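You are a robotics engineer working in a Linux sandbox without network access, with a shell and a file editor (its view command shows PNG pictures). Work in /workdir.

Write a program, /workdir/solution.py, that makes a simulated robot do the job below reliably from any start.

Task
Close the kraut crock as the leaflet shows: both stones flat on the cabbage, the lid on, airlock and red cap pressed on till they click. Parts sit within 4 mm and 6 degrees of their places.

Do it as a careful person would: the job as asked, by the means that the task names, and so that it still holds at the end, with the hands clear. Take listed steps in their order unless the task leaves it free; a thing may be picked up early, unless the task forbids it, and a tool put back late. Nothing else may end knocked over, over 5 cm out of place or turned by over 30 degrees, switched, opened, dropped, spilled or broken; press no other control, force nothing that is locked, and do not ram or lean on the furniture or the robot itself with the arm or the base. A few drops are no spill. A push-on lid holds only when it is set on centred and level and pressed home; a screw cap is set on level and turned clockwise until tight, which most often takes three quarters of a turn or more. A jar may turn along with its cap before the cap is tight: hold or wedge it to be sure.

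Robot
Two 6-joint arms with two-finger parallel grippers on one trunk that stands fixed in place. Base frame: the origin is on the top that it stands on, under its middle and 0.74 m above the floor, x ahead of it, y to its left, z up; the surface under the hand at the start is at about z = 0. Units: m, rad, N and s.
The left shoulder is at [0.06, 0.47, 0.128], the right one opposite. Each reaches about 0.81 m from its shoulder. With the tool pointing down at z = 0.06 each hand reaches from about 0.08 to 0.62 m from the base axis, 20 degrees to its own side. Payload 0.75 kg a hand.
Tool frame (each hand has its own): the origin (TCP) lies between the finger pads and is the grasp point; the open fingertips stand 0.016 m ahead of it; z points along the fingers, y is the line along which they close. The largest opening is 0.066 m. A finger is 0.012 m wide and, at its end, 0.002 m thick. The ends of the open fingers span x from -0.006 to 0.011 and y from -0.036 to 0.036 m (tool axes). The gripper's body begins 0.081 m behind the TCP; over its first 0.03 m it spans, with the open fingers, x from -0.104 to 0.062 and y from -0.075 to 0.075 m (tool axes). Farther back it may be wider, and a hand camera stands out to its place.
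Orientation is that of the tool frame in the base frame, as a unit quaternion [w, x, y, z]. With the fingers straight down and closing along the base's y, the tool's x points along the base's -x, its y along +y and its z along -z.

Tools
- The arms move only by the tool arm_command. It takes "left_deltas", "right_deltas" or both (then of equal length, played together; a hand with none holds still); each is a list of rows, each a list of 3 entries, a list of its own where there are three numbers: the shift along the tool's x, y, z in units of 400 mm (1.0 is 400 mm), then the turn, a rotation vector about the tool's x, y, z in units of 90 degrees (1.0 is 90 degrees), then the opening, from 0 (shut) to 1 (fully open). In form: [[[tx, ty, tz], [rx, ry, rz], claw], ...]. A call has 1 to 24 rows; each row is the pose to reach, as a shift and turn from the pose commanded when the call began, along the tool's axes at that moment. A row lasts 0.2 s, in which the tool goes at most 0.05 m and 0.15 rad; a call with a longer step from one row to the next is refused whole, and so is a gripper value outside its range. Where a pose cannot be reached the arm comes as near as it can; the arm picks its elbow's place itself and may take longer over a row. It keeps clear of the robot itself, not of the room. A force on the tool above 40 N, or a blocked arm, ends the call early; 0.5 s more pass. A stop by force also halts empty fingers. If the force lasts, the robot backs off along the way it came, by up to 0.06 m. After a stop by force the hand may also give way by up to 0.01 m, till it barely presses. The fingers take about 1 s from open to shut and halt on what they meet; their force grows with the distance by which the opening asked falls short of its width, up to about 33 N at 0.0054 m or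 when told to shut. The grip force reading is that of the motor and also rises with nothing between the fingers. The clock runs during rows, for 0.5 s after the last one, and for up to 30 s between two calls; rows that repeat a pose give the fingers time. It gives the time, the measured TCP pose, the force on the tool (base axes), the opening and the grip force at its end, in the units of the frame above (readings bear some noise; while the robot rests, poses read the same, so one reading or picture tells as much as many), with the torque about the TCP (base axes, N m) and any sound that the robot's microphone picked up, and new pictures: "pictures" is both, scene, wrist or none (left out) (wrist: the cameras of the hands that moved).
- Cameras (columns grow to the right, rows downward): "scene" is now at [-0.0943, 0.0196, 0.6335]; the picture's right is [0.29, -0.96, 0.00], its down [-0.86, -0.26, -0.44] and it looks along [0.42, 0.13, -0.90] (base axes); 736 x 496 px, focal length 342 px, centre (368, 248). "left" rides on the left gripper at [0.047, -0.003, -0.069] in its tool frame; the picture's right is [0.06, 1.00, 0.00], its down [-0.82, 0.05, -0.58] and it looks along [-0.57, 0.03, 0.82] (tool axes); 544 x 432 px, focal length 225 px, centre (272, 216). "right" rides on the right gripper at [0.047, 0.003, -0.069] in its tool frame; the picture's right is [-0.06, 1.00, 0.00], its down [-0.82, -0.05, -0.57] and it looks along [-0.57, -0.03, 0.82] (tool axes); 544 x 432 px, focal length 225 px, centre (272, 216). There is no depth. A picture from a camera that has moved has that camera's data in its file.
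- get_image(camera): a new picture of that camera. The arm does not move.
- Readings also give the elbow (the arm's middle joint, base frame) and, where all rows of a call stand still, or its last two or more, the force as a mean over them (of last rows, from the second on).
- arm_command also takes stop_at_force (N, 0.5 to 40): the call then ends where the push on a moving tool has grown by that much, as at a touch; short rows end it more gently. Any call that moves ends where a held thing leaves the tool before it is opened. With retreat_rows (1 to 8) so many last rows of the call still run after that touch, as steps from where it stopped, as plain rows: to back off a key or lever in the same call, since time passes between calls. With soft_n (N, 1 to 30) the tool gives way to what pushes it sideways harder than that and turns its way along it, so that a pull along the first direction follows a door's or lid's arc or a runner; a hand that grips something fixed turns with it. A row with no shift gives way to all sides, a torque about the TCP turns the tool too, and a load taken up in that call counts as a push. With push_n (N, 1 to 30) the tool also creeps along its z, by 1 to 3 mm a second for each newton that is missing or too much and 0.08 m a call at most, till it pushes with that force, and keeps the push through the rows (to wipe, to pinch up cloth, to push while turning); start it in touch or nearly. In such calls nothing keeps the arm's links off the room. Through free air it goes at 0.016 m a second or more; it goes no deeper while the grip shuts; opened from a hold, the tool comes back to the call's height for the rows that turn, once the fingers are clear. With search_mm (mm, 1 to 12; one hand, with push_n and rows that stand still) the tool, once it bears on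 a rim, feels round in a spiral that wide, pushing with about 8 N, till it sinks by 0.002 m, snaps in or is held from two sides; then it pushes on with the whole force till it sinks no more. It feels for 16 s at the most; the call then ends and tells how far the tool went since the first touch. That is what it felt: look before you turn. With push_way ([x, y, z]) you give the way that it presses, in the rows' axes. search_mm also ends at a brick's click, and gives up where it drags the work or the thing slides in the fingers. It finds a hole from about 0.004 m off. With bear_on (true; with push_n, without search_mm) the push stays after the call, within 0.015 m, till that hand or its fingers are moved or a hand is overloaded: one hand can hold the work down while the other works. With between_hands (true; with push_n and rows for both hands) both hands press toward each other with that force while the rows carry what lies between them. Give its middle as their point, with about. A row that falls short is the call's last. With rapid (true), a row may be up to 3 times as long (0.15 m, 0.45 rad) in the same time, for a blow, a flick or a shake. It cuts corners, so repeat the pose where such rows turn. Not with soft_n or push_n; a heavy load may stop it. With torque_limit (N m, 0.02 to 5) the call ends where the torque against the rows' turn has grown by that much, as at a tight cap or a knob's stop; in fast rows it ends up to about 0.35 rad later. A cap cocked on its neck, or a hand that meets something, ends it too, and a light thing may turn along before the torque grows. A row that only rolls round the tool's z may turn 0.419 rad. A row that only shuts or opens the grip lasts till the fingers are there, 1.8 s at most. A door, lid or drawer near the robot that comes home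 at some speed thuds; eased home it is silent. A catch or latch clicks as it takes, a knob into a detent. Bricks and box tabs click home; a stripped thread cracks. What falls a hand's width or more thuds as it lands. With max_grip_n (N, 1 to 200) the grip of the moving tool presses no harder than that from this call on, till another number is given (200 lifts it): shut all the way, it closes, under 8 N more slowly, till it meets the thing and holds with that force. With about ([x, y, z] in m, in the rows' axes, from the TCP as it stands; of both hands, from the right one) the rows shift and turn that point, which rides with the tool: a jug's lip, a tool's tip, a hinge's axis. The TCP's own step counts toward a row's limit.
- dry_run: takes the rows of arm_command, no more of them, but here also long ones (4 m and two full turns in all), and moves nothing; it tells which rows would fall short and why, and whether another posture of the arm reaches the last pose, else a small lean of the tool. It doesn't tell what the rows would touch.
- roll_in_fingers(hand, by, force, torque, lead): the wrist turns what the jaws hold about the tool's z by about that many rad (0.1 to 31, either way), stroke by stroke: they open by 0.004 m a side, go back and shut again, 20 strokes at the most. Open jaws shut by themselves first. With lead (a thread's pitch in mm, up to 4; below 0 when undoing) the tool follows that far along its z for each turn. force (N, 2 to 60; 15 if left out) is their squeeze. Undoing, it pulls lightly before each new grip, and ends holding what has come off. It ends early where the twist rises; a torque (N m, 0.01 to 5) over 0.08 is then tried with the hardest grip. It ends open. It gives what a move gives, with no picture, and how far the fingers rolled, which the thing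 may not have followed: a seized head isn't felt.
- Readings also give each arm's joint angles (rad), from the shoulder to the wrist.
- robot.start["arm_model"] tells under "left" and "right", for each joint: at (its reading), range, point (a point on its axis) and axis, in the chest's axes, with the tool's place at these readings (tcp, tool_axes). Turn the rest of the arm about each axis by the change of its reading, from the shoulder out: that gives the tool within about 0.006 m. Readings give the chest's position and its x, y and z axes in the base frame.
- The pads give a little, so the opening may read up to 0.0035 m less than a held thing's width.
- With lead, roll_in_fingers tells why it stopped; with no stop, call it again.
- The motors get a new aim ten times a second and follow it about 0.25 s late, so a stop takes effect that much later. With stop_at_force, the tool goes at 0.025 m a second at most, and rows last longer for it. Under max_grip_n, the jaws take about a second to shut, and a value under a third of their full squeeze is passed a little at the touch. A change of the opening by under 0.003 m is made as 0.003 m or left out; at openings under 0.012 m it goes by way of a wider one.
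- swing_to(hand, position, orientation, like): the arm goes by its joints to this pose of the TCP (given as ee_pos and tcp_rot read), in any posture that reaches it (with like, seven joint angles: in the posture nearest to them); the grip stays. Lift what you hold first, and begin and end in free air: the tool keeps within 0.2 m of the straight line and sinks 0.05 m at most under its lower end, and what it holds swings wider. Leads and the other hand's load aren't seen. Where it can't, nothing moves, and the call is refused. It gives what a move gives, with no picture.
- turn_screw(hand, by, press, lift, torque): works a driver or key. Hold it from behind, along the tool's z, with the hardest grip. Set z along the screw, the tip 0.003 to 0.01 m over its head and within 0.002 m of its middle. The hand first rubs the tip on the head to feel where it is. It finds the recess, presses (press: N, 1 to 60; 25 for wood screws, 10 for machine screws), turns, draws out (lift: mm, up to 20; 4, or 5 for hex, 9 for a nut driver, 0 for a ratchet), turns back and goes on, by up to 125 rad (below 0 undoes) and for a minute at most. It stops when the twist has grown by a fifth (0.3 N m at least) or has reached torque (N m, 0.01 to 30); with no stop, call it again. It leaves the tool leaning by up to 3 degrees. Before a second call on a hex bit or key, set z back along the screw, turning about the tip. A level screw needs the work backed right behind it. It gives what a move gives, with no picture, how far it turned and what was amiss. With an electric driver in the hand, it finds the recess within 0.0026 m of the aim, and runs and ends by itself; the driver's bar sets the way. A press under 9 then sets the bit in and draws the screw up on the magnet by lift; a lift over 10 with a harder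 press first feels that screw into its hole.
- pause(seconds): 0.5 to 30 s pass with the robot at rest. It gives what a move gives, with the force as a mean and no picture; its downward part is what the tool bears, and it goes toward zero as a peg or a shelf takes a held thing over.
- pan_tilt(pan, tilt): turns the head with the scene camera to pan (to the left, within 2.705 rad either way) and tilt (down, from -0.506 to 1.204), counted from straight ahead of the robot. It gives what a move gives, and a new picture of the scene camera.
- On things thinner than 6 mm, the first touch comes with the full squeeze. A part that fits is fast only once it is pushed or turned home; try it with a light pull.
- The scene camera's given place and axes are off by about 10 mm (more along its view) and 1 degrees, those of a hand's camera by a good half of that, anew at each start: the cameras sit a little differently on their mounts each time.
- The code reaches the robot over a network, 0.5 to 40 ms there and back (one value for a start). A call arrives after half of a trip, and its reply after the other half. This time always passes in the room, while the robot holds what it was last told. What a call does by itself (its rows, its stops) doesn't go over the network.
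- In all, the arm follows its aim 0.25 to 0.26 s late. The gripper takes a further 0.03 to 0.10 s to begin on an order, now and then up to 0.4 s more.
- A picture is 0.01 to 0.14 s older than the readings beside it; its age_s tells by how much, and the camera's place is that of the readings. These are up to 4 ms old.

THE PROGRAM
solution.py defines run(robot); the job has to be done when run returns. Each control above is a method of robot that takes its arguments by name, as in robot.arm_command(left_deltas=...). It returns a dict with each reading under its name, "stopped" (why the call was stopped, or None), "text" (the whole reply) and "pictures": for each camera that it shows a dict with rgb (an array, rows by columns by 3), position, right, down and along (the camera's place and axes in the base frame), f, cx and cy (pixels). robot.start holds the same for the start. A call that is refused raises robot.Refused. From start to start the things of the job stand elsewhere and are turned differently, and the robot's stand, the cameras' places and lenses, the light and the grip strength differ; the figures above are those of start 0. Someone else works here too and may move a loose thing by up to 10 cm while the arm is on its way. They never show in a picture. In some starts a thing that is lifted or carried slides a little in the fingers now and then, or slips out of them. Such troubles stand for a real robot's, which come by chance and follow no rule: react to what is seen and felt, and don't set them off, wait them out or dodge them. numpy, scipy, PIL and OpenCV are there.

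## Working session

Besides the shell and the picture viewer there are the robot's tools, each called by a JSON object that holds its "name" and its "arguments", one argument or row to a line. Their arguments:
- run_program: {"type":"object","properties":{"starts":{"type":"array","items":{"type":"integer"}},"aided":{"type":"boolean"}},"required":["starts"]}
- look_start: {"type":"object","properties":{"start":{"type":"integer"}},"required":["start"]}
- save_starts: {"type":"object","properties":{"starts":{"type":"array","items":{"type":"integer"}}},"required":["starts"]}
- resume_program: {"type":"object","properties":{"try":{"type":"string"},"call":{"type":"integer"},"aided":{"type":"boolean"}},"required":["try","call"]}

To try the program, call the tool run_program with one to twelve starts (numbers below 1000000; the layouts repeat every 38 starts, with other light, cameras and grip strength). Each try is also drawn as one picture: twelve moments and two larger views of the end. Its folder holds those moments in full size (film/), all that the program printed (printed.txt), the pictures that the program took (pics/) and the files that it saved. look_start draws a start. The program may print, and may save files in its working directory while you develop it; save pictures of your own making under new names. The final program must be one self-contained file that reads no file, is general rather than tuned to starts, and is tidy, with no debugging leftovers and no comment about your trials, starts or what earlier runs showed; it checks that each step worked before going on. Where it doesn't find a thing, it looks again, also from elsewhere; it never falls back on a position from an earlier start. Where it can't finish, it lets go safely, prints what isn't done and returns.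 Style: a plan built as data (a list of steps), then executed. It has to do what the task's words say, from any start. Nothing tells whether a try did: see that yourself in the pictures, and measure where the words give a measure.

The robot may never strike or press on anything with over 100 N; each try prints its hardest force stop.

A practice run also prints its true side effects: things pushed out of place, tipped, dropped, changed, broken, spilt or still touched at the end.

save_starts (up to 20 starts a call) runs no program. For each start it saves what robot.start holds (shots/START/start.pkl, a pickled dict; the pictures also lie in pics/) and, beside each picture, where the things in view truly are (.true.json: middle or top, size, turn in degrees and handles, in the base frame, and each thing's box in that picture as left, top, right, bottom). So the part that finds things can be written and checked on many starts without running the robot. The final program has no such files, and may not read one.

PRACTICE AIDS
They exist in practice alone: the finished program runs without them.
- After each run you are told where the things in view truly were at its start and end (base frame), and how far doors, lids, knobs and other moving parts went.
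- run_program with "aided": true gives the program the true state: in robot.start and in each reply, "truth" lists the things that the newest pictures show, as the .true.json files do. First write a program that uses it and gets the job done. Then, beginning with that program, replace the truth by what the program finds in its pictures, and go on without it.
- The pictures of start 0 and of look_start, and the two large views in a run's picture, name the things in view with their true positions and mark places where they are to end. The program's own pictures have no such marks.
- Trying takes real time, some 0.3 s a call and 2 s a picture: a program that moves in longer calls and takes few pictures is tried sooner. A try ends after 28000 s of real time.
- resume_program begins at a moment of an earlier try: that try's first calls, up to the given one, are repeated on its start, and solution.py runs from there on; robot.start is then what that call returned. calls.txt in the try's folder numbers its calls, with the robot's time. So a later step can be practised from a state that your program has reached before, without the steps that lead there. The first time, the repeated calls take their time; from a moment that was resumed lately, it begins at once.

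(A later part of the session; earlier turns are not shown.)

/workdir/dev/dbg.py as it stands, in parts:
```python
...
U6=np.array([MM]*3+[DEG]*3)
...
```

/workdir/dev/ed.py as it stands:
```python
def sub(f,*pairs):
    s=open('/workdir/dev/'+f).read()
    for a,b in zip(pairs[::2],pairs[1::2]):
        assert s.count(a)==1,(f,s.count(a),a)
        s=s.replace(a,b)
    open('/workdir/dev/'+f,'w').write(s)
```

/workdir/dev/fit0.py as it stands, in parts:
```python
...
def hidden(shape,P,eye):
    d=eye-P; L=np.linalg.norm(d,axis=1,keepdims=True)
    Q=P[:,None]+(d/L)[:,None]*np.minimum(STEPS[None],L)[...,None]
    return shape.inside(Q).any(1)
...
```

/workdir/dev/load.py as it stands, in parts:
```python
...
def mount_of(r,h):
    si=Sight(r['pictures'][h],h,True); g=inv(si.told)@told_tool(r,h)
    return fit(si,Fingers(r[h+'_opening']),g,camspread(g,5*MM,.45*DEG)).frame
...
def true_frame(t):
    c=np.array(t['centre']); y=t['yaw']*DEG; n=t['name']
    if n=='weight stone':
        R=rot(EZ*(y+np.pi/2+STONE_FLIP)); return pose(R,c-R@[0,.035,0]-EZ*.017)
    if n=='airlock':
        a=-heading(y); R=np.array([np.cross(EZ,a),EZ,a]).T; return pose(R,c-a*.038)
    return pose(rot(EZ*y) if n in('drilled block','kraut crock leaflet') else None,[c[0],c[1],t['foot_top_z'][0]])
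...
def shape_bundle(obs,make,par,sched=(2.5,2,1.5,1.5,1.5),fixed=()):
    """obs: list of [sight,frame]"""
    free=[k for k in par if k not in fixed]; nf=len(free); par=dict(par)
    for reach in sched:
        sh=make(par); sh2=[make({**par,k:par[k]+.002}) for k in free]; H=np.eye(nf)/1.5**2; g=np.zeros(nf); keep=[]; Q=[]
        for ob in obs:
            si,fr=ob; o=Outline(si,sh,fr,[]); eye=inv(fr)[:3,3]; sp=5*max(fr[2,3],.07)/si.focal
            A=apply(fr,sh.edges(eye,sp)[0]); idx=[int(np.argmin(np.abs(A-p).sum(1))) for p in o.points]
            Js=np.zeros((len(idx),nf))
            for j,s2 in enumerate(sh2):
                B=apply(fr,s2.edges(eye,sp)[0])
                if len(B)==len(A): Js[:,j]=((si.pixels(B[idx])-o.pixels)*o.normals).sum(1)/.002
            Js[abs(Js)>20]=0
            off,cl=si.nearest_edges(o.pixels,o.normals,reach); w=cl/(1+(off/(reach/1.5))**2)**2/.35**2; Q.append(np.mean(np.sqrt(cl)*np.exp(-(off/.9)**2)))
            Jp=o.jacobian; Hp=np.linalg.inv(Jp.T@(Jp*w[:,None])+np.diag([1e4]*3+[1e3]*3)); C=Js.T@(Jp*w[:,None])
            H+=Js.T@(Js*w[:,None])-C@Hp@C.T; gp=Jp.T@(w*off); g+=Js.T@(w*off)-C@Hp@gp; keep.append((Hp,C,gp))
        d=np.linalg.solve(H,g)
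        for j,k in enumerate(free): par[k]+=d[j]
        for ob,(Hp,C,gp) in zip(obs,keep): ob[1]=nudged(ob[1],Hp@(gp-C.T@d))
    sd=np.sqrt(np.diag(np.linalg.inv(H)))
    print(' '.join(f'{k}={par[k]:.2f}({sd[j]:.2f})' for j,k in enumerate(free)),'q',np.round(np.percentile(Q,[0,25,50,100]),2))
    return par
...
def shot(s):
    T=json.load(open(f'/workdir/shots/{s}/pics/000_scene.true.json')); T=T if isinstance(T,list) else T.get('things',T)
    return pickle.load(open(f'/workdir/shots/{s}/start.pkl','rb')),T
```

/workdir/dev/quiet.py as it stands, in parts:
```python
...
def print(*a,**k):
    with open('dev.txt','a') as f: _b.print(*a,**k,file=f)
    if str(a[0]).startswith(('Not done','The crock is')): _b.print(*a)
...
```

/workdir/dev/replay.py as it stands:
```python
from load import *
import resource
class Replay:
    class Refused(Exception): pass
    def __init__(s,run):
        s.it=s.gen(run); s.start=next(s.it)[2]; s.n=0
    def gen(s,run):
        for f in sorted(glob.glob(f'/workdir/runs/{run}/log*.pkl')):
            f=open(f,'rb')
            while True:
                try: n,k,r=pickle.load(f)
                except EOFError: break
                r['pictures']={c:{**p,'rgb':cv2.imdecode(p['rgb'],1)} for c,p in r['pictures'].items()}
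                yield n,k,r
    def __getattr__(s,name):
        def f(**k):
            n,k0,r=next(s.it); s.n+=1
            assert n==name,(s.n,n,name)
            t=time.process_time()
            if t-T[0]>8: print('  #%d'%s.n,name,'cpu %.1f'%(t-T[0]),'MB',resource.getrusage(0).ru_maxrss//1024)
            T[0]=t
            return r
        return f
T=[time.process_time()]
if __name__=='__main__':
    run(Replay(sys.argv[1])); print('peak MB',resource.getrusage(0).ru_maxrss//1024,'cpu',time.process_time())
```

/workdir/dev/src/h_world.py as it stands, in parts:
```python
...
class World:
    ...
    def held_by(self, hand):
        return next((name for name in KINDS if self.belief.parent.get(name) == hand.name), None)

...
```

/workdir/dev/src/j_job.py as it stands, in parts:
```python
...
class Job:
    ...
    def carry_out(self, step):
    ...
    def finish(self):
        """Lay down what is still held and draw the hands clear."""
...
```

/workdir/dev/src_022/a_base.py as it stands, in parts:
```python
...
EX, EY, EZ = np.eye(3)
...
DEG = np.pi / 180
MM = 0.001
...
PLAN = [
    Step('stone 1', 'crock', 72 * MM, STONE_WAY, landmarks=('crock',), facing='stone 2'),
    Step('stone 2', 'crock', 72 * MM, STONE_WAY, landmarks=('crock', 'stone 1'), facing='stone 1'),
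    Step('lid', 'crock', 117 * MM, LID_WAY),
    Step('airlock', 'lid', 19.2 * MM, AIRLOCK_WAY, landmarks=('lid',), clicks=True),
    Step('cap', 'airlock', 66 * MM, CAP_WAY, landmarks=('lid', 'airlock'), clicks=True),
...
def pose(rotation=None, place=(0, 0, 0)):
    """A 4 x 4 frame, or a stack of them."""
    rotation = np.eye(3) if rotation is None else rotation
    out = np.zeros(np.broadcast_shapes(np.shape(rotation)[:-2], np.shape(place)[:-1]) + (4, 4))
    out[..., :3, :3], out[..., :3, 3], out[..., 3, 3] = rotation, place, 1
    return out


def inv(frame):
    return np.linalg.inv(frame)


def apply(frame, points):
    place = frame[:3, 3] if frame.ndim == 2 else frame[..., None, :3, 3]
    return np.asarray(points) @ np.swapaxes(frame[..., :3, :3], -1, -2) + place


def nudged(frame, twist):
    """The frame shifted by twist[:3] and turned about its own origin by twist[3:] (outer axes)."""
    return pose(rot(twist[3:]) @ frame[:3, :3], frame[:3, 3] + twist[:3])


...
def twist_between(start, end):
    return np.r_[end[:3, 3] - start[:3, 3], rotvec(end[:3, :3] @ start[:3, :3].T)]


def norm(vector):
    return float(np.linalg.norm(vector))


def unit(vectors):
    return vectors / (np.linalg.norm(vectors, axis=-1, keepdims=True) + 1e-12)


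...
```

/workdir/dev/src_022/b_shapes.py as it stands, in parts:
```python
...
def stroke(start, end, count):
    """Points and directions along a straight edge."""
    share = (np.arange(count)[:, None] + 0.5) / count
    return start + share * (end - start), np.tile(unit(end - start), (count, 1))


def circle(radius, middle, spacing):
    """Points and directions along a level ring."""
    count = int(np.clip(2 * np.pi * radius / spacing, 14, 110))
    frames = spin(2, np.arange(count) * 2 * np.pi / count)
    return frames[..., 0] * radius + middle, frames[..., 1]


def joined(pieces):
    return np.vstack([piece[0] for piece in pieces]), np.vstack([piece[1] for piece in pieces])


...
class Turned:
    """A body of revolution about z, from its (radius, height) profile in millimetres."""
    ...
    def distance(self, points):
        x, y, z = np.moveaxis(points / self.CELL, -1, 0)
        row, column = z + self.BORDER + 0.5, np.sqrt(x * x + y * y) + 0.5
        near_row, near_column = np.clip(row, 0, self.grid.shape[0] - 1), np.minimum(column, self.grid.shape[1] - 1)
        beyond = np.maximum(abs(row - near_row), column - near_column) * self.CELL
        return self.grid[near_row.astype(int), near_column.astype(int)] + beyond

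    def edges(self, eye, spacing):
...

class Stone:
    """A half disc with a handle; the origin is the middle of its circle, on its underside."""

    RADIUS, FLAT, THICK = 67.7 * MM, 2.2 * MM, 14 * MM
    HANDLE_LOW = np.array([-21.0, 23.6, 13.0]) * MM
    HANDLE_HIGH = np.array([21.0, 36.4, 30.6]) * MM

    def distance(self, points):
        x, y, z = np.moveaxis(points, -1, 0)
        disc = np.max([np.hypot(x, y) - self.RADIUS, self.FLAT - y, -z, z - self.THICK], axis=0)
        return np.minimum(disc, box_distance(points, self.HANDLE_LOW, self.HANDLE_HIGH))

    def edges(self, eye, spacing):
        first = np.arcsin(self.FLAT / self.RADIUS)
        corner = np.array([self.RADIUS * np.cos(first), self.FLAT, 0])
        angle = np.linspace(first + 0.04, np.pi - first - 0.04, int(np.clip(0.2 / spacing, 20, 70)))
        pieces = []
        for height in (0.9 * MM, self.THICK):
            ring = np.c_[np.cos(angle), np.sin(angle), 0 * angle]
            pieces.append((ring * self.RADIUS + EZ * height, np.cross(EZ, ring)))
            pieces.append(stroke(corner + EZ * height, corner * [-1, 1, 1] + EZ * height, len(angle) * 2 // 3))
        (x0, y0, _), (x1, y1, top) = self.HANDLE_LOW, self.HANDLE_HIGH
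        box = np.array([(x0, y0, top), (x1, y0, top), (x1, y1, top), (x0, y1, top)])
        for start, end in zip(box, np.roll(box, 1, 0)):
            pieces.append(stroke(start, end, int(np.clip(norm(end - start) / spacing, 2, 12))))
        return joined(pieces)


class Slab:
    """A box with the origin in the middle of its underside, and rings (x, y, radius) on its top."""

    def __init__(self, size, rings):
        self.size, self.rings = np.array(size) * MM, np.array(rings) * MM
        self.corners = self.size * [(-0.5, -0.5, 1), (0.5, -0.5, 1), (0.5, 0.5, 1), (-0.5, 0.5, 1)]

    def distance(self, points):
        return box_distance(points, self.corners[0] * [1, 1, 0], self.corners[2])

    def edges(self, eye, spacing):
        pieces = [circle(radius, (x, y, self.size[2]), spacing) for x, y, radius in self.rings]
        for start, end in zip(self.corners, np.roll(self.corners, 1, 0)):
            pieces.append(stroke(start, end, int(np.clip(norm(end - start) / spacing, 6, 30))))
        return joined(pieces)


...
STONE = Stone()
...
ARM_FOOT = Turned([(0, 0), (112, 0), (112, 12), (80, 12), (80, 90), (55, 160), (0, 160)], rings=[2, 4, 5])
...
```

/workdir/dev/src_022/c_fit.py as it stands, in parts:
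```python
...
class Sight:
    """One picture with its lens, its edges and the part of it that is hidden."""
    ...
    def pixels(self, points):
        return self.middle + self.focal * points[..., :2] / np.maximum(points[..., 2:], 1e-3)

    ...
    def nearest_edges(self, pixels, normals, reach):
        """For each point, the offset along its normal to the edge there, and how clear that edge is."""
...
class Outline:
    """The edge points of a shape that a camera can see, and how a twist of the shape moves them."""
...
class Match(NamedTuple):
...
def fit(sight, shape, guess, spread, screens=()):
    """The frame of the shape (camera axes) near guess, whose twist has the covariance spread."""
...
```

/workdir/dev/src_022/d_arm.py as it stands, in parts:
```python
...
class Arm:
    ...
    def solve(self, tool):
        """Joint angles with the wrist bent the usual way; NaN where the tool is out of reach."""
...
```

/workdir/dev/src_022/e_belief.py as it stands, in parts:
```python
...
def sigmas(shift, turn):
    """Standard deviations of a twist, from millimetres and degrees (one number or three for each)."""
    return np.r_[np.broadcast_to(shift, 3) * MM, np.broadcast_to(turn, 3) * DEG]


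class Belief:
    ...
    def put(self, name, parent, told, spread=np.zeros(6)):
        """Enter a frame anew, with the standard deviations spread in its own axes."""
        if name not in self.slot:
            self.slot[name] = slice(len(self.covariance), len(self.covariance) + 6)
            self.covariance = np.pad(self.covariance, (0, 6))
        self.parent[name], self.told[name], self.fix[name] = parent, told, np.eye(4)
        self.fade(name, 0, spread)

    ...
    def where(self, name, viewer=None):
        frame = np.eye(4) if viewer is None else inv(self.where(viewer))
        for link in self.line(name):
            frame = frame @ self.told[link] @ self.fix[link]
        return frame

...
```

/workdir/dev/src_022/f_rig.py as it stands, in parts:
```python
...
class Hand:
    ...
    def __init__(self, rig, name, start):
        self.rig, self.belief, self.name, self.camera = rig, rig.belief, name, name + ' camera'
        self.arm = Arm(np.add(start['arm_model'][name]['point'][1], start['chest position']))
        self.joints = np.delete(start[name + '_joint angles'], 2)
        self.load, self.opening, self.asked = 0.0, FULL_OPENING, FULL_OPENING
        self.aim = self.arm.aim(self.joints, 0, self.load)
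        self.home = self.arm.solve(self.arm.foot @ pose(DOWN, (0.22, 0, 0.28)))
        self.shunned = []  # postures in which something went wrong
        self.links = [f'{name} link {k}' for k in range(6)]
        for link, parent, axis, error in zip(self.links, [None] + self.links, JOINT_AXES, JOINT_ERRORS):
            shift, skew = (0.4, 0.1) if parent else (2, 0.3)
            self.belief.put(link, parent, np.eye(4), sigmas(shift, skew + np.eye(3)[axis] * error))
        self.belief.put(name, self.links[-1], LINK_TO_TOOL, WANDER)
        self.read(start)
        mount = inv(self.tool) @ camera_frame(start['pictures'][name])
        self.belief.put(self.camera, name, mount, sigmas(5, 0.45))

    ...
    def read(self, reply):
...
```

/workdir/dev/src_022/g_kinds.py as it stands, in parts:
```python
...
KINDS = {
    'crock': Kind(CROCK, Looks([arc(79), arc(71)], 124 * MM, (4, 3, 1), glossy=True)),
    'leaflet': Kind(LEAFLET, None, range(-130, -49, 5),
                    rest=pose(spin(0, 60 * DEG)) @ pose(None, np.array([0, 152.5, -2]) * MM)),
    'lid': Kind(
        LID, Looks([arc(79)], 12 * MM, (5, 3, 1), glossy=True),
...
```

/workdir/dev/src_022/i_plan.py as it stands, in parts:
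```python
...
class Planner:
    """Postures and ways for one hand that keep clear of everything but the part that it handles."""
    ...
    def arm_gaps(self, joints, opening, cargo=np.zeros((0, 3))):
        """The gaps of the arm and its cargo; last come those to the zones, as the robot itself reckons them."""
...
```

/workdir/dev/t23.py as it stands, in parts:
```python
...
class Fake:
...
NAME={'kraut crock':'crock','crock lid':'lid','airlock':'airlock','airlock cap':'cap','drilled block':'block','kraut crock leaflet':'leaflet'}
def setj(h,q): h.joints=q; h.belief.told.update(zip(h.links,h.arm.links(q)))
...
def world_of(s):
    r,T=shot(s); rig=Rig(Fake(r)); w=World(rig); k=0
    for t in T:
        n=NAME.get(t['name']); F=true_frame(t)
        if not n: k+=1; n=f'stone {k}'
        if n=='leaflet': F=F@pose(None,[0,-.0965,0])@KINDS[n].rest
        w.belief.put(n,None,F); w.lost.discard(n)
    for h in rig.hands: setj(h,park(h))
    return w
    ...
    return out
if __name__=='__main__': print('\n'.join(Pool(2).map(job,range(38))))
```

View /tmp/s.png

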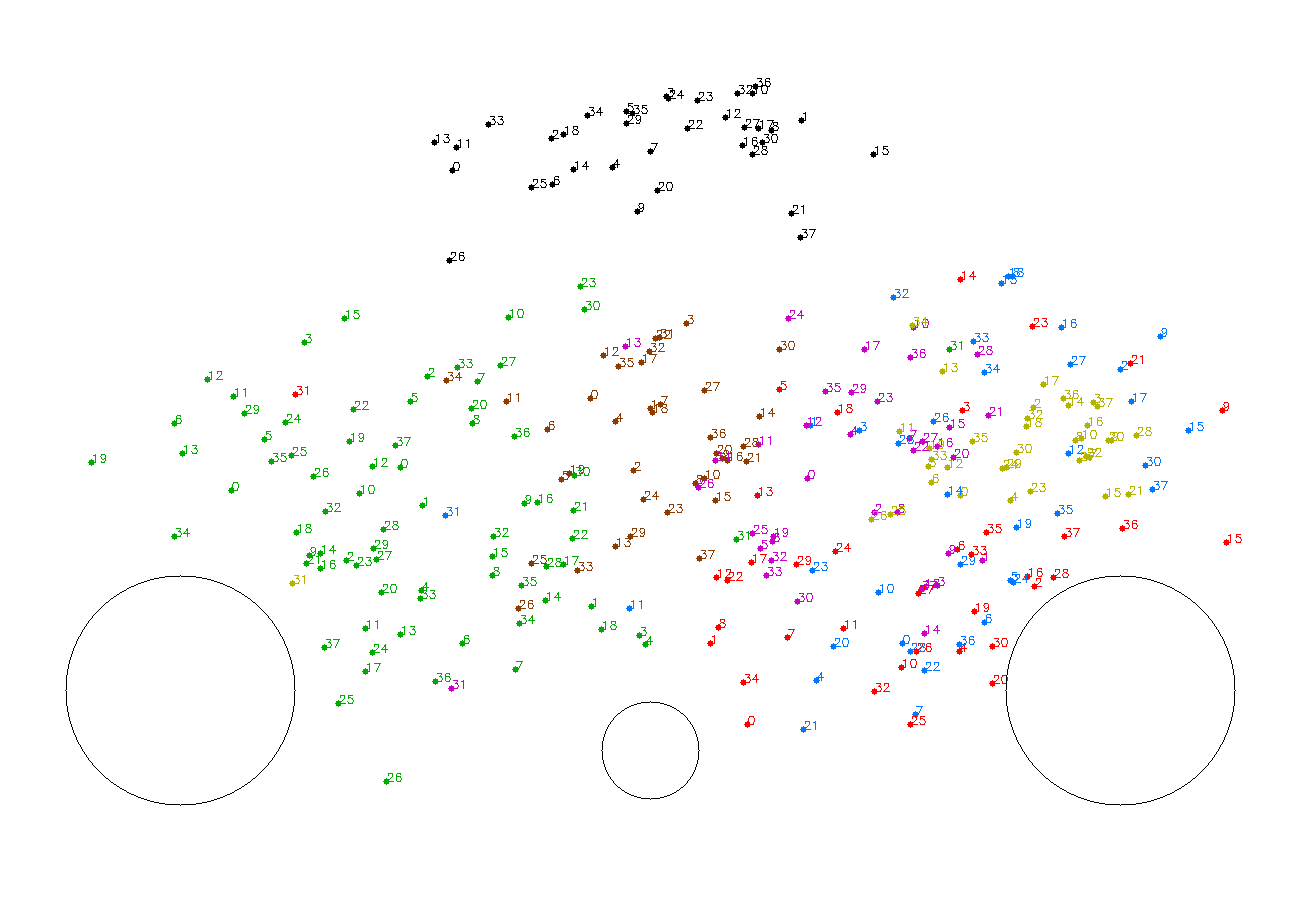

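```bash
cd /workdir/dev; cat > mock.py <<'E'
# the job's logic on random layouts with perfect sight and arms
from t23 import *
import io,contextlib as cl
SH=[shot(s) for s in range(38)]; R0=SH[0][0]; TT=[t for r,t in SH]; del SH
RANGE=np.delete(np.array(R0['arm_model']['left']['range']),2,0)
def frame_of(t):
    F=true_frame(t)
    return F@pose(None,[0,-.0965,0])@KINDS['leaflet'].rest if 'leaflet' in t['name'] else F
def gap(a,Fa,b,Fb):
    A,B=(KINDS[x].shape if isinstance(x,str) else x for x in(a,b))
    pts=lambda S:np.vstack([S.edges(EZ,.005)[0]*[1,1,k] for k in(1,.5,.1)])
    return min(A.distance(apply(inv(Fa)@Fb,pts(B))).min(),B.distance(apply(inv(Fb)@Fa,pts(A))).min())
FEET=[pose(None,(.06,y,0)) for y in(.47,-.47)]; MASTF=Turned([(0,0),(49,0),(49,46),(0,46)],rings=[1,2])
def named(T):
    k=0; o={}
    for t in T:
        n=NAME.get(t['name'])
        if not n: k+=1; n=f'stone {k}'
        o[n]=t
    return o
def layout(seed,mingap=.02):
    if seed<38: return {n:frame_of(t) for n,t in named(TT[seed]).items()}
    g=np.random.default_rng(seed); out={}
    for n in ('leaflet','crock','block','lid','stone 1','stone 2','airlock','cap'):
        while True:
            s=g.integers(38); t=named(TT[s]).get(n)
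            if s==31 or not t: continue
            t=dict(t,centre=np.add(t['centre'],[*g.normal(0,.03,2),0]),yaw=t['yaw'] if n in('leaflet','block') else g.uniform(-180,180)); F=frame_of(t)
            if all(gap(n,F,m,G)>mingap for m,G in out.items()) and min(gap(n,F,ARM_FOOT,f) for f in FEET)>-.004 and gap(n,F,MASTF,np.eye(4))>.02: break
        out[n]=F
    return out
def sim(seed,verbose=False):
    job=Job(Fake(R0)); w=job.world; rig=job.rig; notes=[]; L=layout(seed); cur=[None]
    for n,F in L.items(): w.belief.put(n,None,F); w.lost.discard(n)
    rig.hand_sight=rig.scene_sight=w.review=w.observe=job.expect=lambda *a:None; job.upside_down=lambda *a:False
    for h in rig.hands:
        setj(h,h.home)
        def follow(c,speed=0,h=h):
            c=np.array(c)
            if np.isnan(c).any() or (c<RANGE[:,0]).any() or (c>RANGE[:,1]).any(): notes.append('LIMIT '+cur[0].part)
            setj(h,np.clip(c[-1],*RANGE.T)); h.opening=h.opening if w.held_by(h) else h.asked
        def grip(o,h=h): h.asked=o; h.opening=o or KINDS[cur[0].part].handling.width
        def press(T,f): rig.clicked|=f>17; return True
        h.follow,h.grip,h.press,h.rest=follow,grip,press,lambda:None
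    la=job.lay_aside; job.lay_aside=lambda h,n,s:(notes.append('r'+n[0]),la(h,n,s))
    se=job.seize
    def seize(h,n,g):
        G=Planner(w,h,n).arm_gaps(h.arm.solve(w.belief.where(n)@g),KINDS[n].handling.gape)
        if G[-2:].min()<.005 or G[1:-2].min()<.004: notes.append('tight %s z%.0f b%.0f'%(n,G[-2:].min()*1e3,G[1:-2].min()*1e3))
        se(h,n,g)
    job.seize=seize; o=io.StringIO()
    with cl.redirect_stdout(o):
        for st in PLAN:
            cur[0]=st
            if not job.carry_out(st): notes.append('FAIL %s at %s'%(st.part,(L[st.part][:2,3]*1e3).round())); break
        job.finish()
    return f"{seed} {' '.join(notes)} {sorted(set(o.getvalue().splitlines())) or ''}"
if __name__=='__main__':
    if sys.argv[1]=='gaps':
        G=sorted((round(gap(a,L[a],b,L[b])*1e3),s,a,b) for s in range(38) for L in[layout(s)] for a,b in itertools.combinations(L,2)); print(G[:25])
        print(sorted((round(min(gap(a,L[a],ARM_FOOT,f) for f in FEET)*1e3),s,a) for s in range(38) for L in[layout(s)] for a in L)[:16])
        print(sorted((round(gap(a,L[a],MASTF,np.eye(4))*1e3),s,a) for s in range(38) for L in[layout(s)] for a in L)[:6]); print(RANGE)
    else:
        for x in Pool(2).imap(sim,range(int(sys.argv[1]),int(sys.argv[2]))): print(x,flush=True)
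E
python mock.py gaps; time python mock.py 100 104
```

```text
[(16, 2, 'airlock', 'block'), (16, 34, 'airlock', 'block'), (18, 6, 'cap', 'block'), (18, 30, 'stone 2', 'leaflet'), (19, 13, 'lid', 'leaflet'), (19, 17, 'airlock', 'block'), (21, 25, 'lid', 'block'), (22, 15, 'airlock', 'block'), (23, 10, 'airlock', 'cap'), (25, 25, 'airlock', 'block'), (26, 20, 'stone 1', 'leaflet'), (27, 11, 'lid', 'block'), (27, 29, 'airlock', 'block'), (27, 35, 'airlock', 'block'), (28, 21, 'lid', 'block'), (28, 30, 'crock', 'leaflet'), (29, 12, 'lid', 'block'), (30, 17, 'crock', 'leaflet'), (30, 22, 'crock', 'leaflet'), (31, 16, 'airlock', 'block'), (31, 26, 'airlock', 'block'), (31, 27, 'airlock', 'block'), (31, 33, 'crock', 'lid'), (32, 21, 'lid', 'leaflet'), (32, 35, 'lid', 'block')]
[(-4, 20, 'cap'), (-2, 1, 'lid'), (-2, 31, 'block'), (-1, 24, 'airlock'), (-1, 28, 'cap'), (1, 16, 'stone 2'), (4, 2, 'cap'), (4, 30, 'cap'), (5, 37, 'stone 2'), (7, 9, 'stone 2'), (7, 34, 'stone 2'), (10, 6, 'airlock'), (11, 25, 'stone 1'), (13, 14, 'lid'), (15, 5, 'airlock'), (16, 16, 'cap')]
[(24, 4, 'stone 1'), (32, 0, 'cap'), (32, 3, 'stone 1'), (39, 1, 'stone 1'), (47, 34, 'cap'), (49, 18, 'stone 1')]
[[-3.054  3.054]
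 [-1.815  1.222]
 [ 0.035  3.107]
 [-3.054  3.054]
 [-1.833  2.199]
 [-3.054  3.054]]
100  
101  
102 tight stone 2 z203 b2 
103  
real	0m40.869s
user	0m36.052s
sys	0m0.172s
```

```bash
cd /workdir/dev; sed -i 's/mingap=.02/mingap=.015/' mock.py; while pgrep -f rec.py >/dev/null; do sleep 5; done; python mock.py 100 400 > /tmp/mock1.txt 2>&1
```

```text
Still running in the background as job /tmp/bash_jobs.1000/9dd80523ff2c (pid 6485).
```

```bash
cd /workdir/dev; ls rec | wc -l; cat /tmp/rec.log | grep -v "not seen\|closed\|no hand" | cut -c1-100; wc -l /tmp/mock1.txt; pgrep -af "rec.py|mock.py" | cut -c1-120
```

```text
24
stone 1: the stone 1 does not sit right
Not done: stone 2, lid, airlock, cap
lid: the lid does not sit right
cap: the right arm fell short
022_start2004 AssertionError((179, 'get_image', 'swing_to'))
Not done: stone 2, lid, airlock, cap
stone 2: the right hand was stopped: stopped in row 6 (right hand): the held thing left the tool; th
cap: the right arm fell short
022_start2006 AssertionError((220, 'get_image', 'swing_to'))
022_start2008 AssertionError((180, 'arm_command', 'get_image'))
020_start18 AssertionError((84, 'get_image', 'arm_command'))
cap: the left hand does not get to its place
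020_start17 AssertionError((168, 'arm_command', 'swing_to'))
airlock: the right hand was stopped: stopped in row 8 (right hand): the held thing left the tool; th
cap: the right arm fell short
020_start29 AssertionError((180, 'get_image', 'swing_to'))
cap: the right arm fell short
020_start30 AssertionError((230, 'get_image', 'swing_to'))
46 /tmp/mock1.txt
```

```bash
cd /workdir/dev; cat > e.py <<'E'
from ed import sub
s=open('src/b_shapes.py').read()
a=s.index('class Stone:'); b=s.index('class Slab:')
s=s[:a]+'''class Stone:
    """A half disc with a rounded handle; the origin is the middle of its circle, on its underside."""

    RADIUS, FLAT, THICK = 67.7 * MM, 2.2 * MM, 14 * MM
    HANDLE_LOW, HANDLE_HIGH = np.array([-21.0, 23.0, 13.0]) * MM, np.array([21.0, 37.0, 34.0]) * MM
    ROUNDING, SHADE = 4 * MM, 15 * DEG

    def distance(self, points):
        x, y, z = np.moveaxis(points, -1, 0)
        disc = np.max([np.hypot(x, y) - self.RADIUS, self.FLAT - y, -z, z - self.THICK], axis=0)
        core = np.clip(points, self.HANDLE_LOW + self.ROUNDING, self.HANDLE_HIGH - self.ROUNDING)
        return np.minimum(disc, np.linalg.norm(points - core, axis=-1) - self.ROUNDING)

    def edges(self, eye, spacing):
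        first = np.arcsin(self.FLAT / self.RADIUS)
        corner = np.array([self.RADIUS * np.cos(first), self.FLAT, 0])
        angle = np.linspace(first + 0.04, np.pi - first - 0.04, int(np.clip(0.2 / spacing, 20, 70)))
        pieces = []
        for height in (0.9 * MM, self.THICK):
            ring = np.c_[np.cos(angle), np.sin(angle), 0 * angle]
            pieces.append((ring * self.RADIUS + EZ * height, np.cross(EZ, ring)))
            pieces.append(stroke(corner + EZ * height, corner * [-1, 1, 1] + EZ * height, len(angle) * 2 // 3))
        (x0, y0, _), (x1, y1, top) = self.HANDLE_LOW + self.ROUNDING, self.HANDLE_HIGH - self.ROUNDING
        core = np.array([(x0, y0, top), (x1, y0, top), (x1, y1, top), (x0, y1, top)])
        for start, end in zip(core, np.roll(core, 1, 0)):
            out = unit(np.cross(EZ, end - start))
            slope = max(np.arctan2((start - eye) @ out, eye[2] - top), self.SHADE)
            bulge = self.ROUNDING * (out * np.cos(slope) + EZ * np.sin(slope))
            pieces.append(stroke(start + bulge, end + bulge, int(np.clip(norm(end - start) / spacing, 3, 12))))
        return joined(pieces)


'''+s[b:]
open('src/b_shapes.py','w').write(s)
E
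python e.py; cat > looks.py <<'E'
from load import *
def looks(pred,runs='*',every=1):
    for f in sorted(glob.glob(f'/workdir/dev/rec/{runs}.pkl')):
        d=f.split('/')[-1][:-4]; LK=[l for l in pickle.load(open(f,'rb'))[0] if pred(l)][::every]
        if not LK: continue
        L=[]
        for g in sorted(glob.glob(f'/workdir/runs/{d}/log[0-9]*.pkl')):
            g=open(g,'rb')
            while True:
                try: L.append(pickle.load(g)[2])
                except EOFError: break
        for l in LK:
            p=dict(L[l['no']]['pictures'][l['hand'] or 'scene']); p['rgb']=cv2.imdecode(p['rgb'],1); si=Sight(p,l['hand'])
            si.hidden=np.unpackbits(l['hidden'])[:si.hidden.size].reshape(si.hidden.shape)>0
            l['truth']=L[l['no']].get('truth'); l['run']=d; l['match']=Match(*l['match'])
            yield l,si,[(KINDS[n].shape,F) for n,F in l['others'].items()]
def bundle(obs,make,par,sched=(3,2.5,2,1.5,1.5),fixed=()):
    free=[k for k in par if k not in fixed]; nf=len(free); par=dict(par)
    for reach in sched:
        sh=make(par); sh2=[make({**par,k:par[k]+.002}) for k in free]; H=np.eye(nf)/3**2; g=np.zeros(nf); keep=[]; Q=[]
        for ob in obs:
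            si,fr,sc=ob; o=Outline(si,sh,fr,sc); eye=inv(fr)[:3,3]; sp=5*max(fr[2,3],.07)/si.focal
            A=apply(fr,sh.edges(eye,sp)[0]); idx=[int(np.argmin(np.abs(A-p).sum(1))) for p in o.points]
            Js=np.zeros((len(idx),nf))
            for j,s2 in enumerate(sh2):
                B=apply(fr,s2.edges(eye,sp)[0])
                if len(B)==len(A): Js[:,j]=((si.pixels(B[idx])-o.pixels)*o.normals).sum(1)/.002
            Js[abs(Js)>20]=0
            off,cl=si.nearest_edges(o.pixels,o.normals,reach); w=cl/(1+(off/(reach/1.5))**2)**2/.35**2; Q.append(np.mean(np.sqrt(cl)*np.exp(-(off/.9)**2)))
            Jp=o.jacobian; Hp=np.linalg.inv(Jp.T@(Jp*w[:,None])+np.diag([1e6]*3+[1e4]*3)); C=Js.T@(Jp*w[:,None])
            H+=Js.T@(Js*w[:,None])-C@Hp@C.T; gp=Jp.T@(w*off); g+=Js.T@(w*off)-C@Hp@gp; keep.append((Hp,C,gp))
        d=np.linalg.solve(H,g)
        for j,k in enumerate(free): par[k]+=d[j]
        for ob,(Hp,C,gp) in zip(obs,keep): ob[1]=nudged(ob[1],Hp@(gp-C.T@d))
        sd=np.sqrt(np.diag(np.linalg.inv(H)))
        print(' '.join(f'{k}={par[k]:.2f}({sd[j]:.2f})' for j,k in enumerate(free)),'q',np.round(np.percentile(Q,[0,25,50,100]),2),flush=True)
    return par
E
cat > t48.py <<'E'
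from looks import *
obs=[[si,l['guess'] if l['parent']==l['hand'] else l['match'].frame,sc] for l,si,sc in looks(lambda l:'stone' in l['name'] and l['hand'] and l['guess'][2,3]<.2 and l['match'][2]>.6,'020*',3)]
for o in obs: o[0].smooth=o[0].rgb=None
print(len(obs))
def make(p):
    s=Stone(); s.RADIUS,s.FLAT,s.THICK=p['R']*MM,p['F']*MM,p['T']*MM; s.HANDLE_LOW=np.array([-p['L'],p['Y']-p['W'],13])*MM; s.HANDLE_HIGH=np.array([p['L'],p['Y']+p['W'],p['top']])*MM; s.ROUNDING=p['r']*MM; s.SHADE=p['s']*10*DEG; return s
bundle(obs,make,dict(R=67.7,F=2.2,T=14,L=21,Y=30,W=7,top=34,r=4,s=1.5),fixed=('R','T'),sched=(3,2.5,2,2,1.5,1.5,1.5,1.5))
E
python t48.py
```

```text
128
F=2.40(0.02) L=21.55(0.04) Y=30.09(0.02) W=7.11(0.03) top=34.58(0.10) r=5.95(0.25) s=2.69(0.14) q [0.14 0.66 0.73 0.93]
F=2.47(0.02) L=23.24(0.11) Y=30.15(0.02) W=8.61(0.10) top=35.69(0.14) r=10.97(0.44) s=4.52(0.12) q [0.18 0.72 0.79 0.93]
F=2.41(0.03) L=23.24(3.00) Y=30.16(2.19) W=8.61(2.19) top=35.54(1.20) r=11.01(2.81) s=4.31(0.60) q [0.17 0.79 0.84 0.92]
F=2.36(0.03) L=23.24(3.00) Y=29.97(2.16) W=8.43(2.16) top=35.52(1.11) r=10.52(2.75) s=3.98(0.41) q [0.24 0.82 0.87 0.96]
F=2.35(0.03) L=23.24(3.00) Y=29.91(2.15) W=8.36(2.15) top=35.48(1.05) r=10.32(2.71) s=3.84(0.30) q [0.31 0.82 0.88 0.97]
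F=2.34(0.03) L=23.24(3.00) Y=29.98(2.13) W=8.44(2.13) top=35.71(0.33) r=11.05(0.47) s=3.79(0.28) q [0.35 0.82 0.88 0.97]
F=2.34(0.03) L=23.24(3.00) Y=29.86(2.15) W=8.32(2.15) top=35.81(1.04) r=10.84(2.66) s=3.61(0.25) q [0.36 0.83 0.88 0.97]
F=2.34(0.03) L=23.24(3.00) Y=29.75(2.14) W=8.21(2.14) top=35.99(1.00) r=10.75(2.55) s=3.40(0.24) q [0.37 0.83 0.88 0.99]
```

```bash
cd /workdir/dev; sed -i '$d' t48.py; cat >> t48.py <<'E'
for r in (2,3,4,5):
    print('r',r); bundle(obs,make,dict(R=67.7,F=2.3,T=14,L=21.5,Y=30,W=7,top=34,r=r,s=2.5),fixed=('R','T','r','Y'),sched=(3,2.5,2,1.5))
E
python t48.py | awk 'NR%5==1||NR%5==2'
```

```text
128
r 2
F=2.15(0.02) L=21.16(0.03) W=6.68(0.01) top=33.55(0.04) s=1.57(0.14) q [0.19 0.73 0.79 0.94]
r 3
F=2.10(0.02) L=21.60(0.04) W=6.98(0.02) top=33.59(0.05) s=2.54(0.12) q [0.26 0.74 0.82 0.94]
r 4
F=2.16(0.02) L=21.91(0.04) W=7.20(0.03) top=33.66(0.05) s=2.87(0.09) q [0.4  0.75 0.83 0.94]
r 5
F=2.24(0.02) L=22.27(0.04) W=7.45(0.04) top=33.69(0.05) s=3.19(0.08) q [0.41 0.76 0.84 0.95]
```

```bash
cd /workdir/dev; cat > e.py <<'E'
from ed import sub
sub('src/b_shapes.py','''np.array([-21.0, 23.0, 13.0]) * MM, np.array([21.0, 37.0, 34.0]) * MM
    ROUNDING, SHADE = 4 * MM, 15 * DEG
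''','''np.array([-21.8, 22.9, 10]) * MM, np.array([21.8, 37.1, 33.65]) * MM
    ROUNDING, SHADE = 3.6 * MM, 27 * DEG  # a rounded edge shows where it turns away from the eye or from the light
''')
E
python e.py; cat > t49.py <<'E'
from looks import *
R=[]
def sur(l,m):
    t=twist_between(l['guess'],m.frame); return t@np.linalg.solve(np.eye(6)+m.information@(l['spread']+m.bias),m.information@t)
for l,si,sc in looks(lambda l:'stone' in l['name'] and l['hand'] and l['parent']==l['hand'],'022*'):
    m=fit(si,STONE,l['guess'],2*l['spread']+np.diag(sigmas(3,2)**2),sc); n=fit(si,STONE,l['guess'],l['spread'],sc); o=l['match']
    if m.information is None or o.information is None: continue
    R.append((o.quality,m.quality,n.quality,sur(l,o),sur(l,m)))
    if max(R[-1][3:])>22 and m.quality>n.quality+.03: print(l['run'],l['no'],'sh%.2f'%m.share,np.round(R[-1],2),(twist_between(l['guess'],m.frame)/U6).round(1))
print(len(R),np.percentile(R,[2,10,50,90],axis=0))
E
python t49.py; wc -l /tmp/mock1.txt
```

```text
022_start1010 19 sh0.38 [ 0.69  0.79  0.69 32.41 42.67] [ 0.  -2.6  2.3  0.5  0.1  0.8]
022_start1010 58 sh0.39 [ 0.72  0.86  0.55 60.29 96.03] [ 0.5 -4.   0.7 -1.   0.8  1.2]
022_start1010 62 sh0.40 [ 0.76  0.83  0.79  0.4  24.78] [ 0.2 -1.  -1.5 -1.4 -0.3  0.9]
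022_start1010 64 sh0.40 [ 0.77  0.85  0.81  0.05 25.83] [ 0.2 -0.9 -1.7 -1.4 -0.1  1.1]
022_start2001 46 sh0.36 [ 0.68  0.77  0.67  0.32 27.28] [ 0.1 -1.6  0.1 -1.7  1.5  0.5]
022_start2001 48 sh0.39 [ 0.67  0.75  0.64 29.89 61.66] [ 0.6 -1.1  3.  -0.9  3.3  0.5]
022_start2002 19 sh0.49 [ 0.77  0.84  0.63 21.83 46.7 ] [-0.1 -2.7  3.  -0.4 -0.9 -0.2]
022_start2002 21 sh0.48 [ 0.8   0.82  0.77 16.52 28.54] [-0.1 -1.6  2.2 -0.8 -1.9 -0.6]
022_start2002 53 sh0.46 [ 0.76  0.82  0.43 57.51 66.83] [ 0.3 -3.5  3.3 -0.2 -0.3 -0.3]
022_start2003 18 sh0.44 [ 0.71  0.76  0.51 60.52 75.77] [ 0.1 -4.1  2.3 -0.6  0.2  1. ]
022_start2004 73 sh0.25 [ 0.84  0.86  0.79  0.77 23.29] [ 0.3 -1.7 -1.   0.1 -0.8 -1.6]
022_start2008 28 sh0.34 [ 0.63  0.79  0.68 18.39 32.16] [ 0.1 -1.4 -1.6 -1.5 -0.8  0.6]
022_start2008 59 sh0.38 [ 0.74  0.81  0.73  1.38 29.91] [ 0.1 -1.9 -0.6 -1.4  1.4  0.9]
022_start2008 61 sh0.38 [ 0.72  0.85  0.73  0.27 27.86] [ 0.  -1.7 -0.9 -1.6  0.8  0.3]
149 [[ 0.628  0.664  0.575  0.048  0.097]
 [ 0.659  0.703  0.672  0.233  0.325]
 [ 0.722  0.792  0.785  1.426  2.382]
 [ 0.807  0.874  0.871 14.5   23.588]]
67 /tmp/mock1.txt
```

```bash
cd /workdir/dev; sleep 420; awk 'NF>1' /tmp/mock1.txt | grep -v "^[0-9]* \(r[a-z] \)*$" | cut -c1-200; wc -l /tmp/mock1.txt; top -bn1 | head -12 | tail -6
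```

```text
114 tight cap z4 b16 
116 tight airlock z5 b1 ra 
117 tight stone 1 z204 b4 
119 tight cap z5 b11 
128 FAIL airlock at [  27. -339.] ['airlock: no hand can bring the airlock to its seat']
136 tight cap z2 b4 
149 FAIL stone 1 at [314. 108.] ['stone 1: no hand can bring the stone 1 to its seat']
158 tight cap z4 b12 
164 tight stone 1 z55 b2 
166 tight stone 2 z-8 b13 rs 
178  ['airlock: there is no free way for the right hand']
184 tight cap z3 b10 rc 
192 tight airlock z5 b8 ra 
203 tight cap z2 b2 
208 tight cap z2 b1 
213 tight cap z2 b5 
228 tight stone 1 z202 b4 tight cap z2 b5 rc 
229  ['lid: there is no free way for the left hand']
130 /tmp/mock1.txt
  PID USER      PR  NI    VIRT    RES    SHR S  %CPU  %MEM     TIME+ COMMAND
 7008 agent     20   0  538148 114280  18780 R  98.3   2.8  14:12.73 python3.13
 7007 agent     20   0  536952 113080  18780 R  93.4   2.8  14:05.59 python3.13
    1 root      10 -10   65632  13748  10196 S   0.0   0.3   1:13.91 process_a+
    2 root      20   0       0      0      0 S   0.0   0.0   0:00.00 kthreadd
    3 root      20   0       0      0      0 S   0.0   0.0   0:00.00 pool_work+
```

```bash
cd /workdir/dev; cat > t50.py <<'E'
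from mock import *
ims=[]
for s in map(int,sys.argv[1:]):
    im=np.full((450,650,3),255,np.uint8); P=lambda p:(int(325-p[1]*500),int(375-p[0]*500))
    for n,F in layout(s).items():
        for p in apply(F,KINDS[n].shape.edges(inv(F)[:3,:3]@EZ,.003)[0]): cv2.circle(im,P(p),0,(0,0,200) if n=='cap' else (90,60,0))
    for y in(.47,-.47): cv2.circle(im,P((.06,y)),57,(0,0,0))
    cv2.circle(im,P((0,0)),24,(0,0,0)); cv2.putText(im,str(s),(5,20),0,.6,(0,0,0)); ims.append(im)
while len(ims)%2: ims.append(ims[0]*0)
cv2.imwrite('/tmp/s.png',np.vstack([np.hstack(ims[i:i+2]) for i in range(0,len(ims),2)]))
E
sleep 500; grep "FAIL\|LIMIT\|free way" /tmp/mock1.txt | cut -c1-150;  wc -l /tmp/mock1.txt; python t50.py $(grep "FAIL\|free way" /tmp/mock1.txt | cut -d' ' -f1 | head -6)
```

```text
128 FAIL airlock at [  27. -339.] ['airlock: no hand can bring the airlock to its seat']
149 FAIL stone 1 at [314. 108.] ['stone 1: no hand can bring the stone 1 to its seat']
178  ['airlock: there is no free way for the right hand']
229  ['lid: there is no free way for the left hand']
239 FAIL stone 1 at [511. 136.] ['stone 1: no hand gets there']
245 FAIL stone 2 at [514.  62.] ['stone 2: no hand gets there']
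292 ra FAIL cap at [ 451. -326.] ['cap: no hand can bring the cap to its seat']
217 /tmp/mock1.txt
```

View /tmp/s.png

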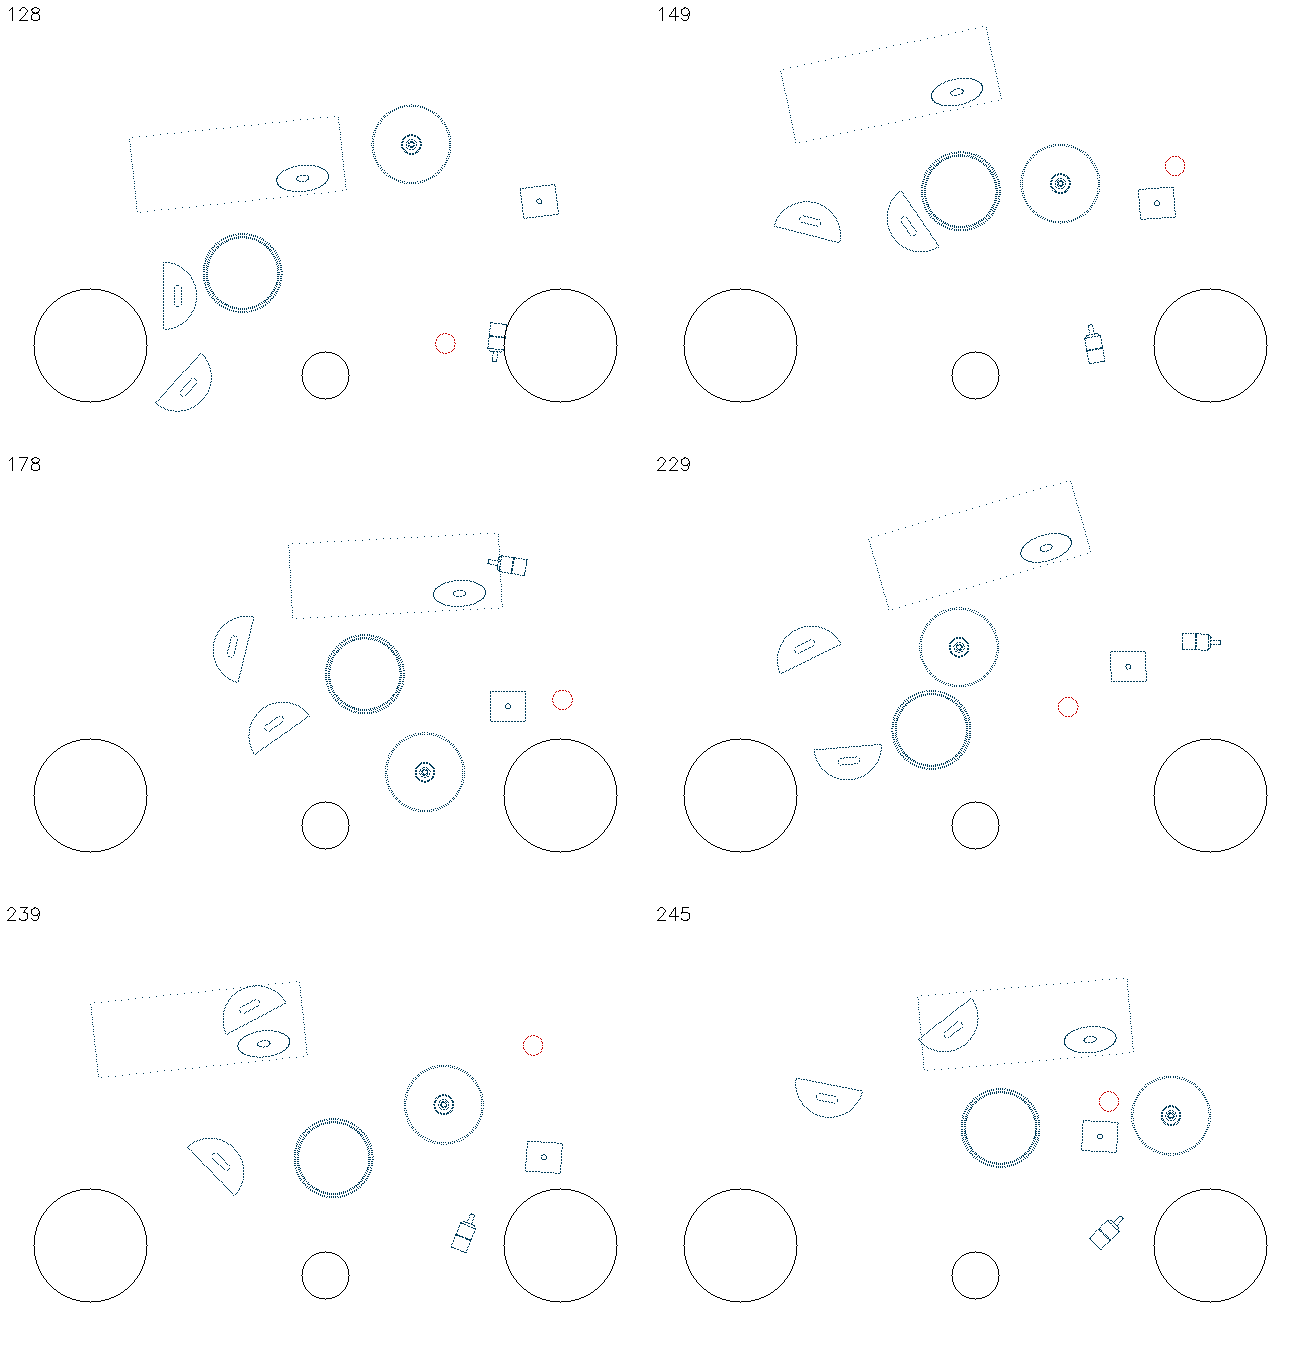

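```bash
cd /workdir/dev; ls; wc -l src/*.py; cat build.sh; tail -5 /tmp/mock1.txt; ps aux | grep mock | head
```

```text
build.sh
bundle.py
crop.py
dbg.py
e.py
e1.py
e2.py
e3.py
e3lib.py
e4.py
e5.py
e6.py
ed.py
errs.pkl
fit0.py
fits.pkl
kin0.py
klib.py
leads.pkl
leads.py
load.py
looks.py
mock.py
mounts.pkl
pics.py
quiet.py
rec
rec.py
replay.py
resume.py
sheet.py
show.sh
src
src_014
src_020
src_022
src_v1
stones.py
summ.py
t1.py
t10.py
t11.py
t12.py
t13.py
t14.py
t15.py
t16.py
t17.py
t18.py
t19.py
t2.py
t20.py
t21.py
t22.py
t23.py
t24.py
t25.py
t26.py
t27.py
t28.py
t29.py
t3.py
t30.py
t31.py
t32.py
t4.py
t40.py
t41.py
t42.py
t43.py
t44.py
t45.py
t46.py
t47.py
t48.py
t49.py
t5.py
t50.py
t6.py
t7.py
t8.py
t9.py
trace.py
vlib.py
xlib.py
  111 src/a_base.py
  165 src/b_shapes.py
  200 src/c_fit.py
   90 src/d_arm.py
   96 src/e_belief.py
  185 src/f_rig.py
  148 src/g_kinds.py
  134 src/h_world.py
  159 src/i_plan.py
  381 src/j_job.py
 1669 total
#!/bin/bash
# usage: build.sh [extra dev files...]
cd /workdir/dev; cat src/*.py "$@" > ../solution.py; python -m py_compile ../solution.py
317 ra 
318  
319 rs 
320 rs 
321  
agent     7378  0.0  0.0   3616  2236 ?        R    01:00   0:00 grep mock
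```

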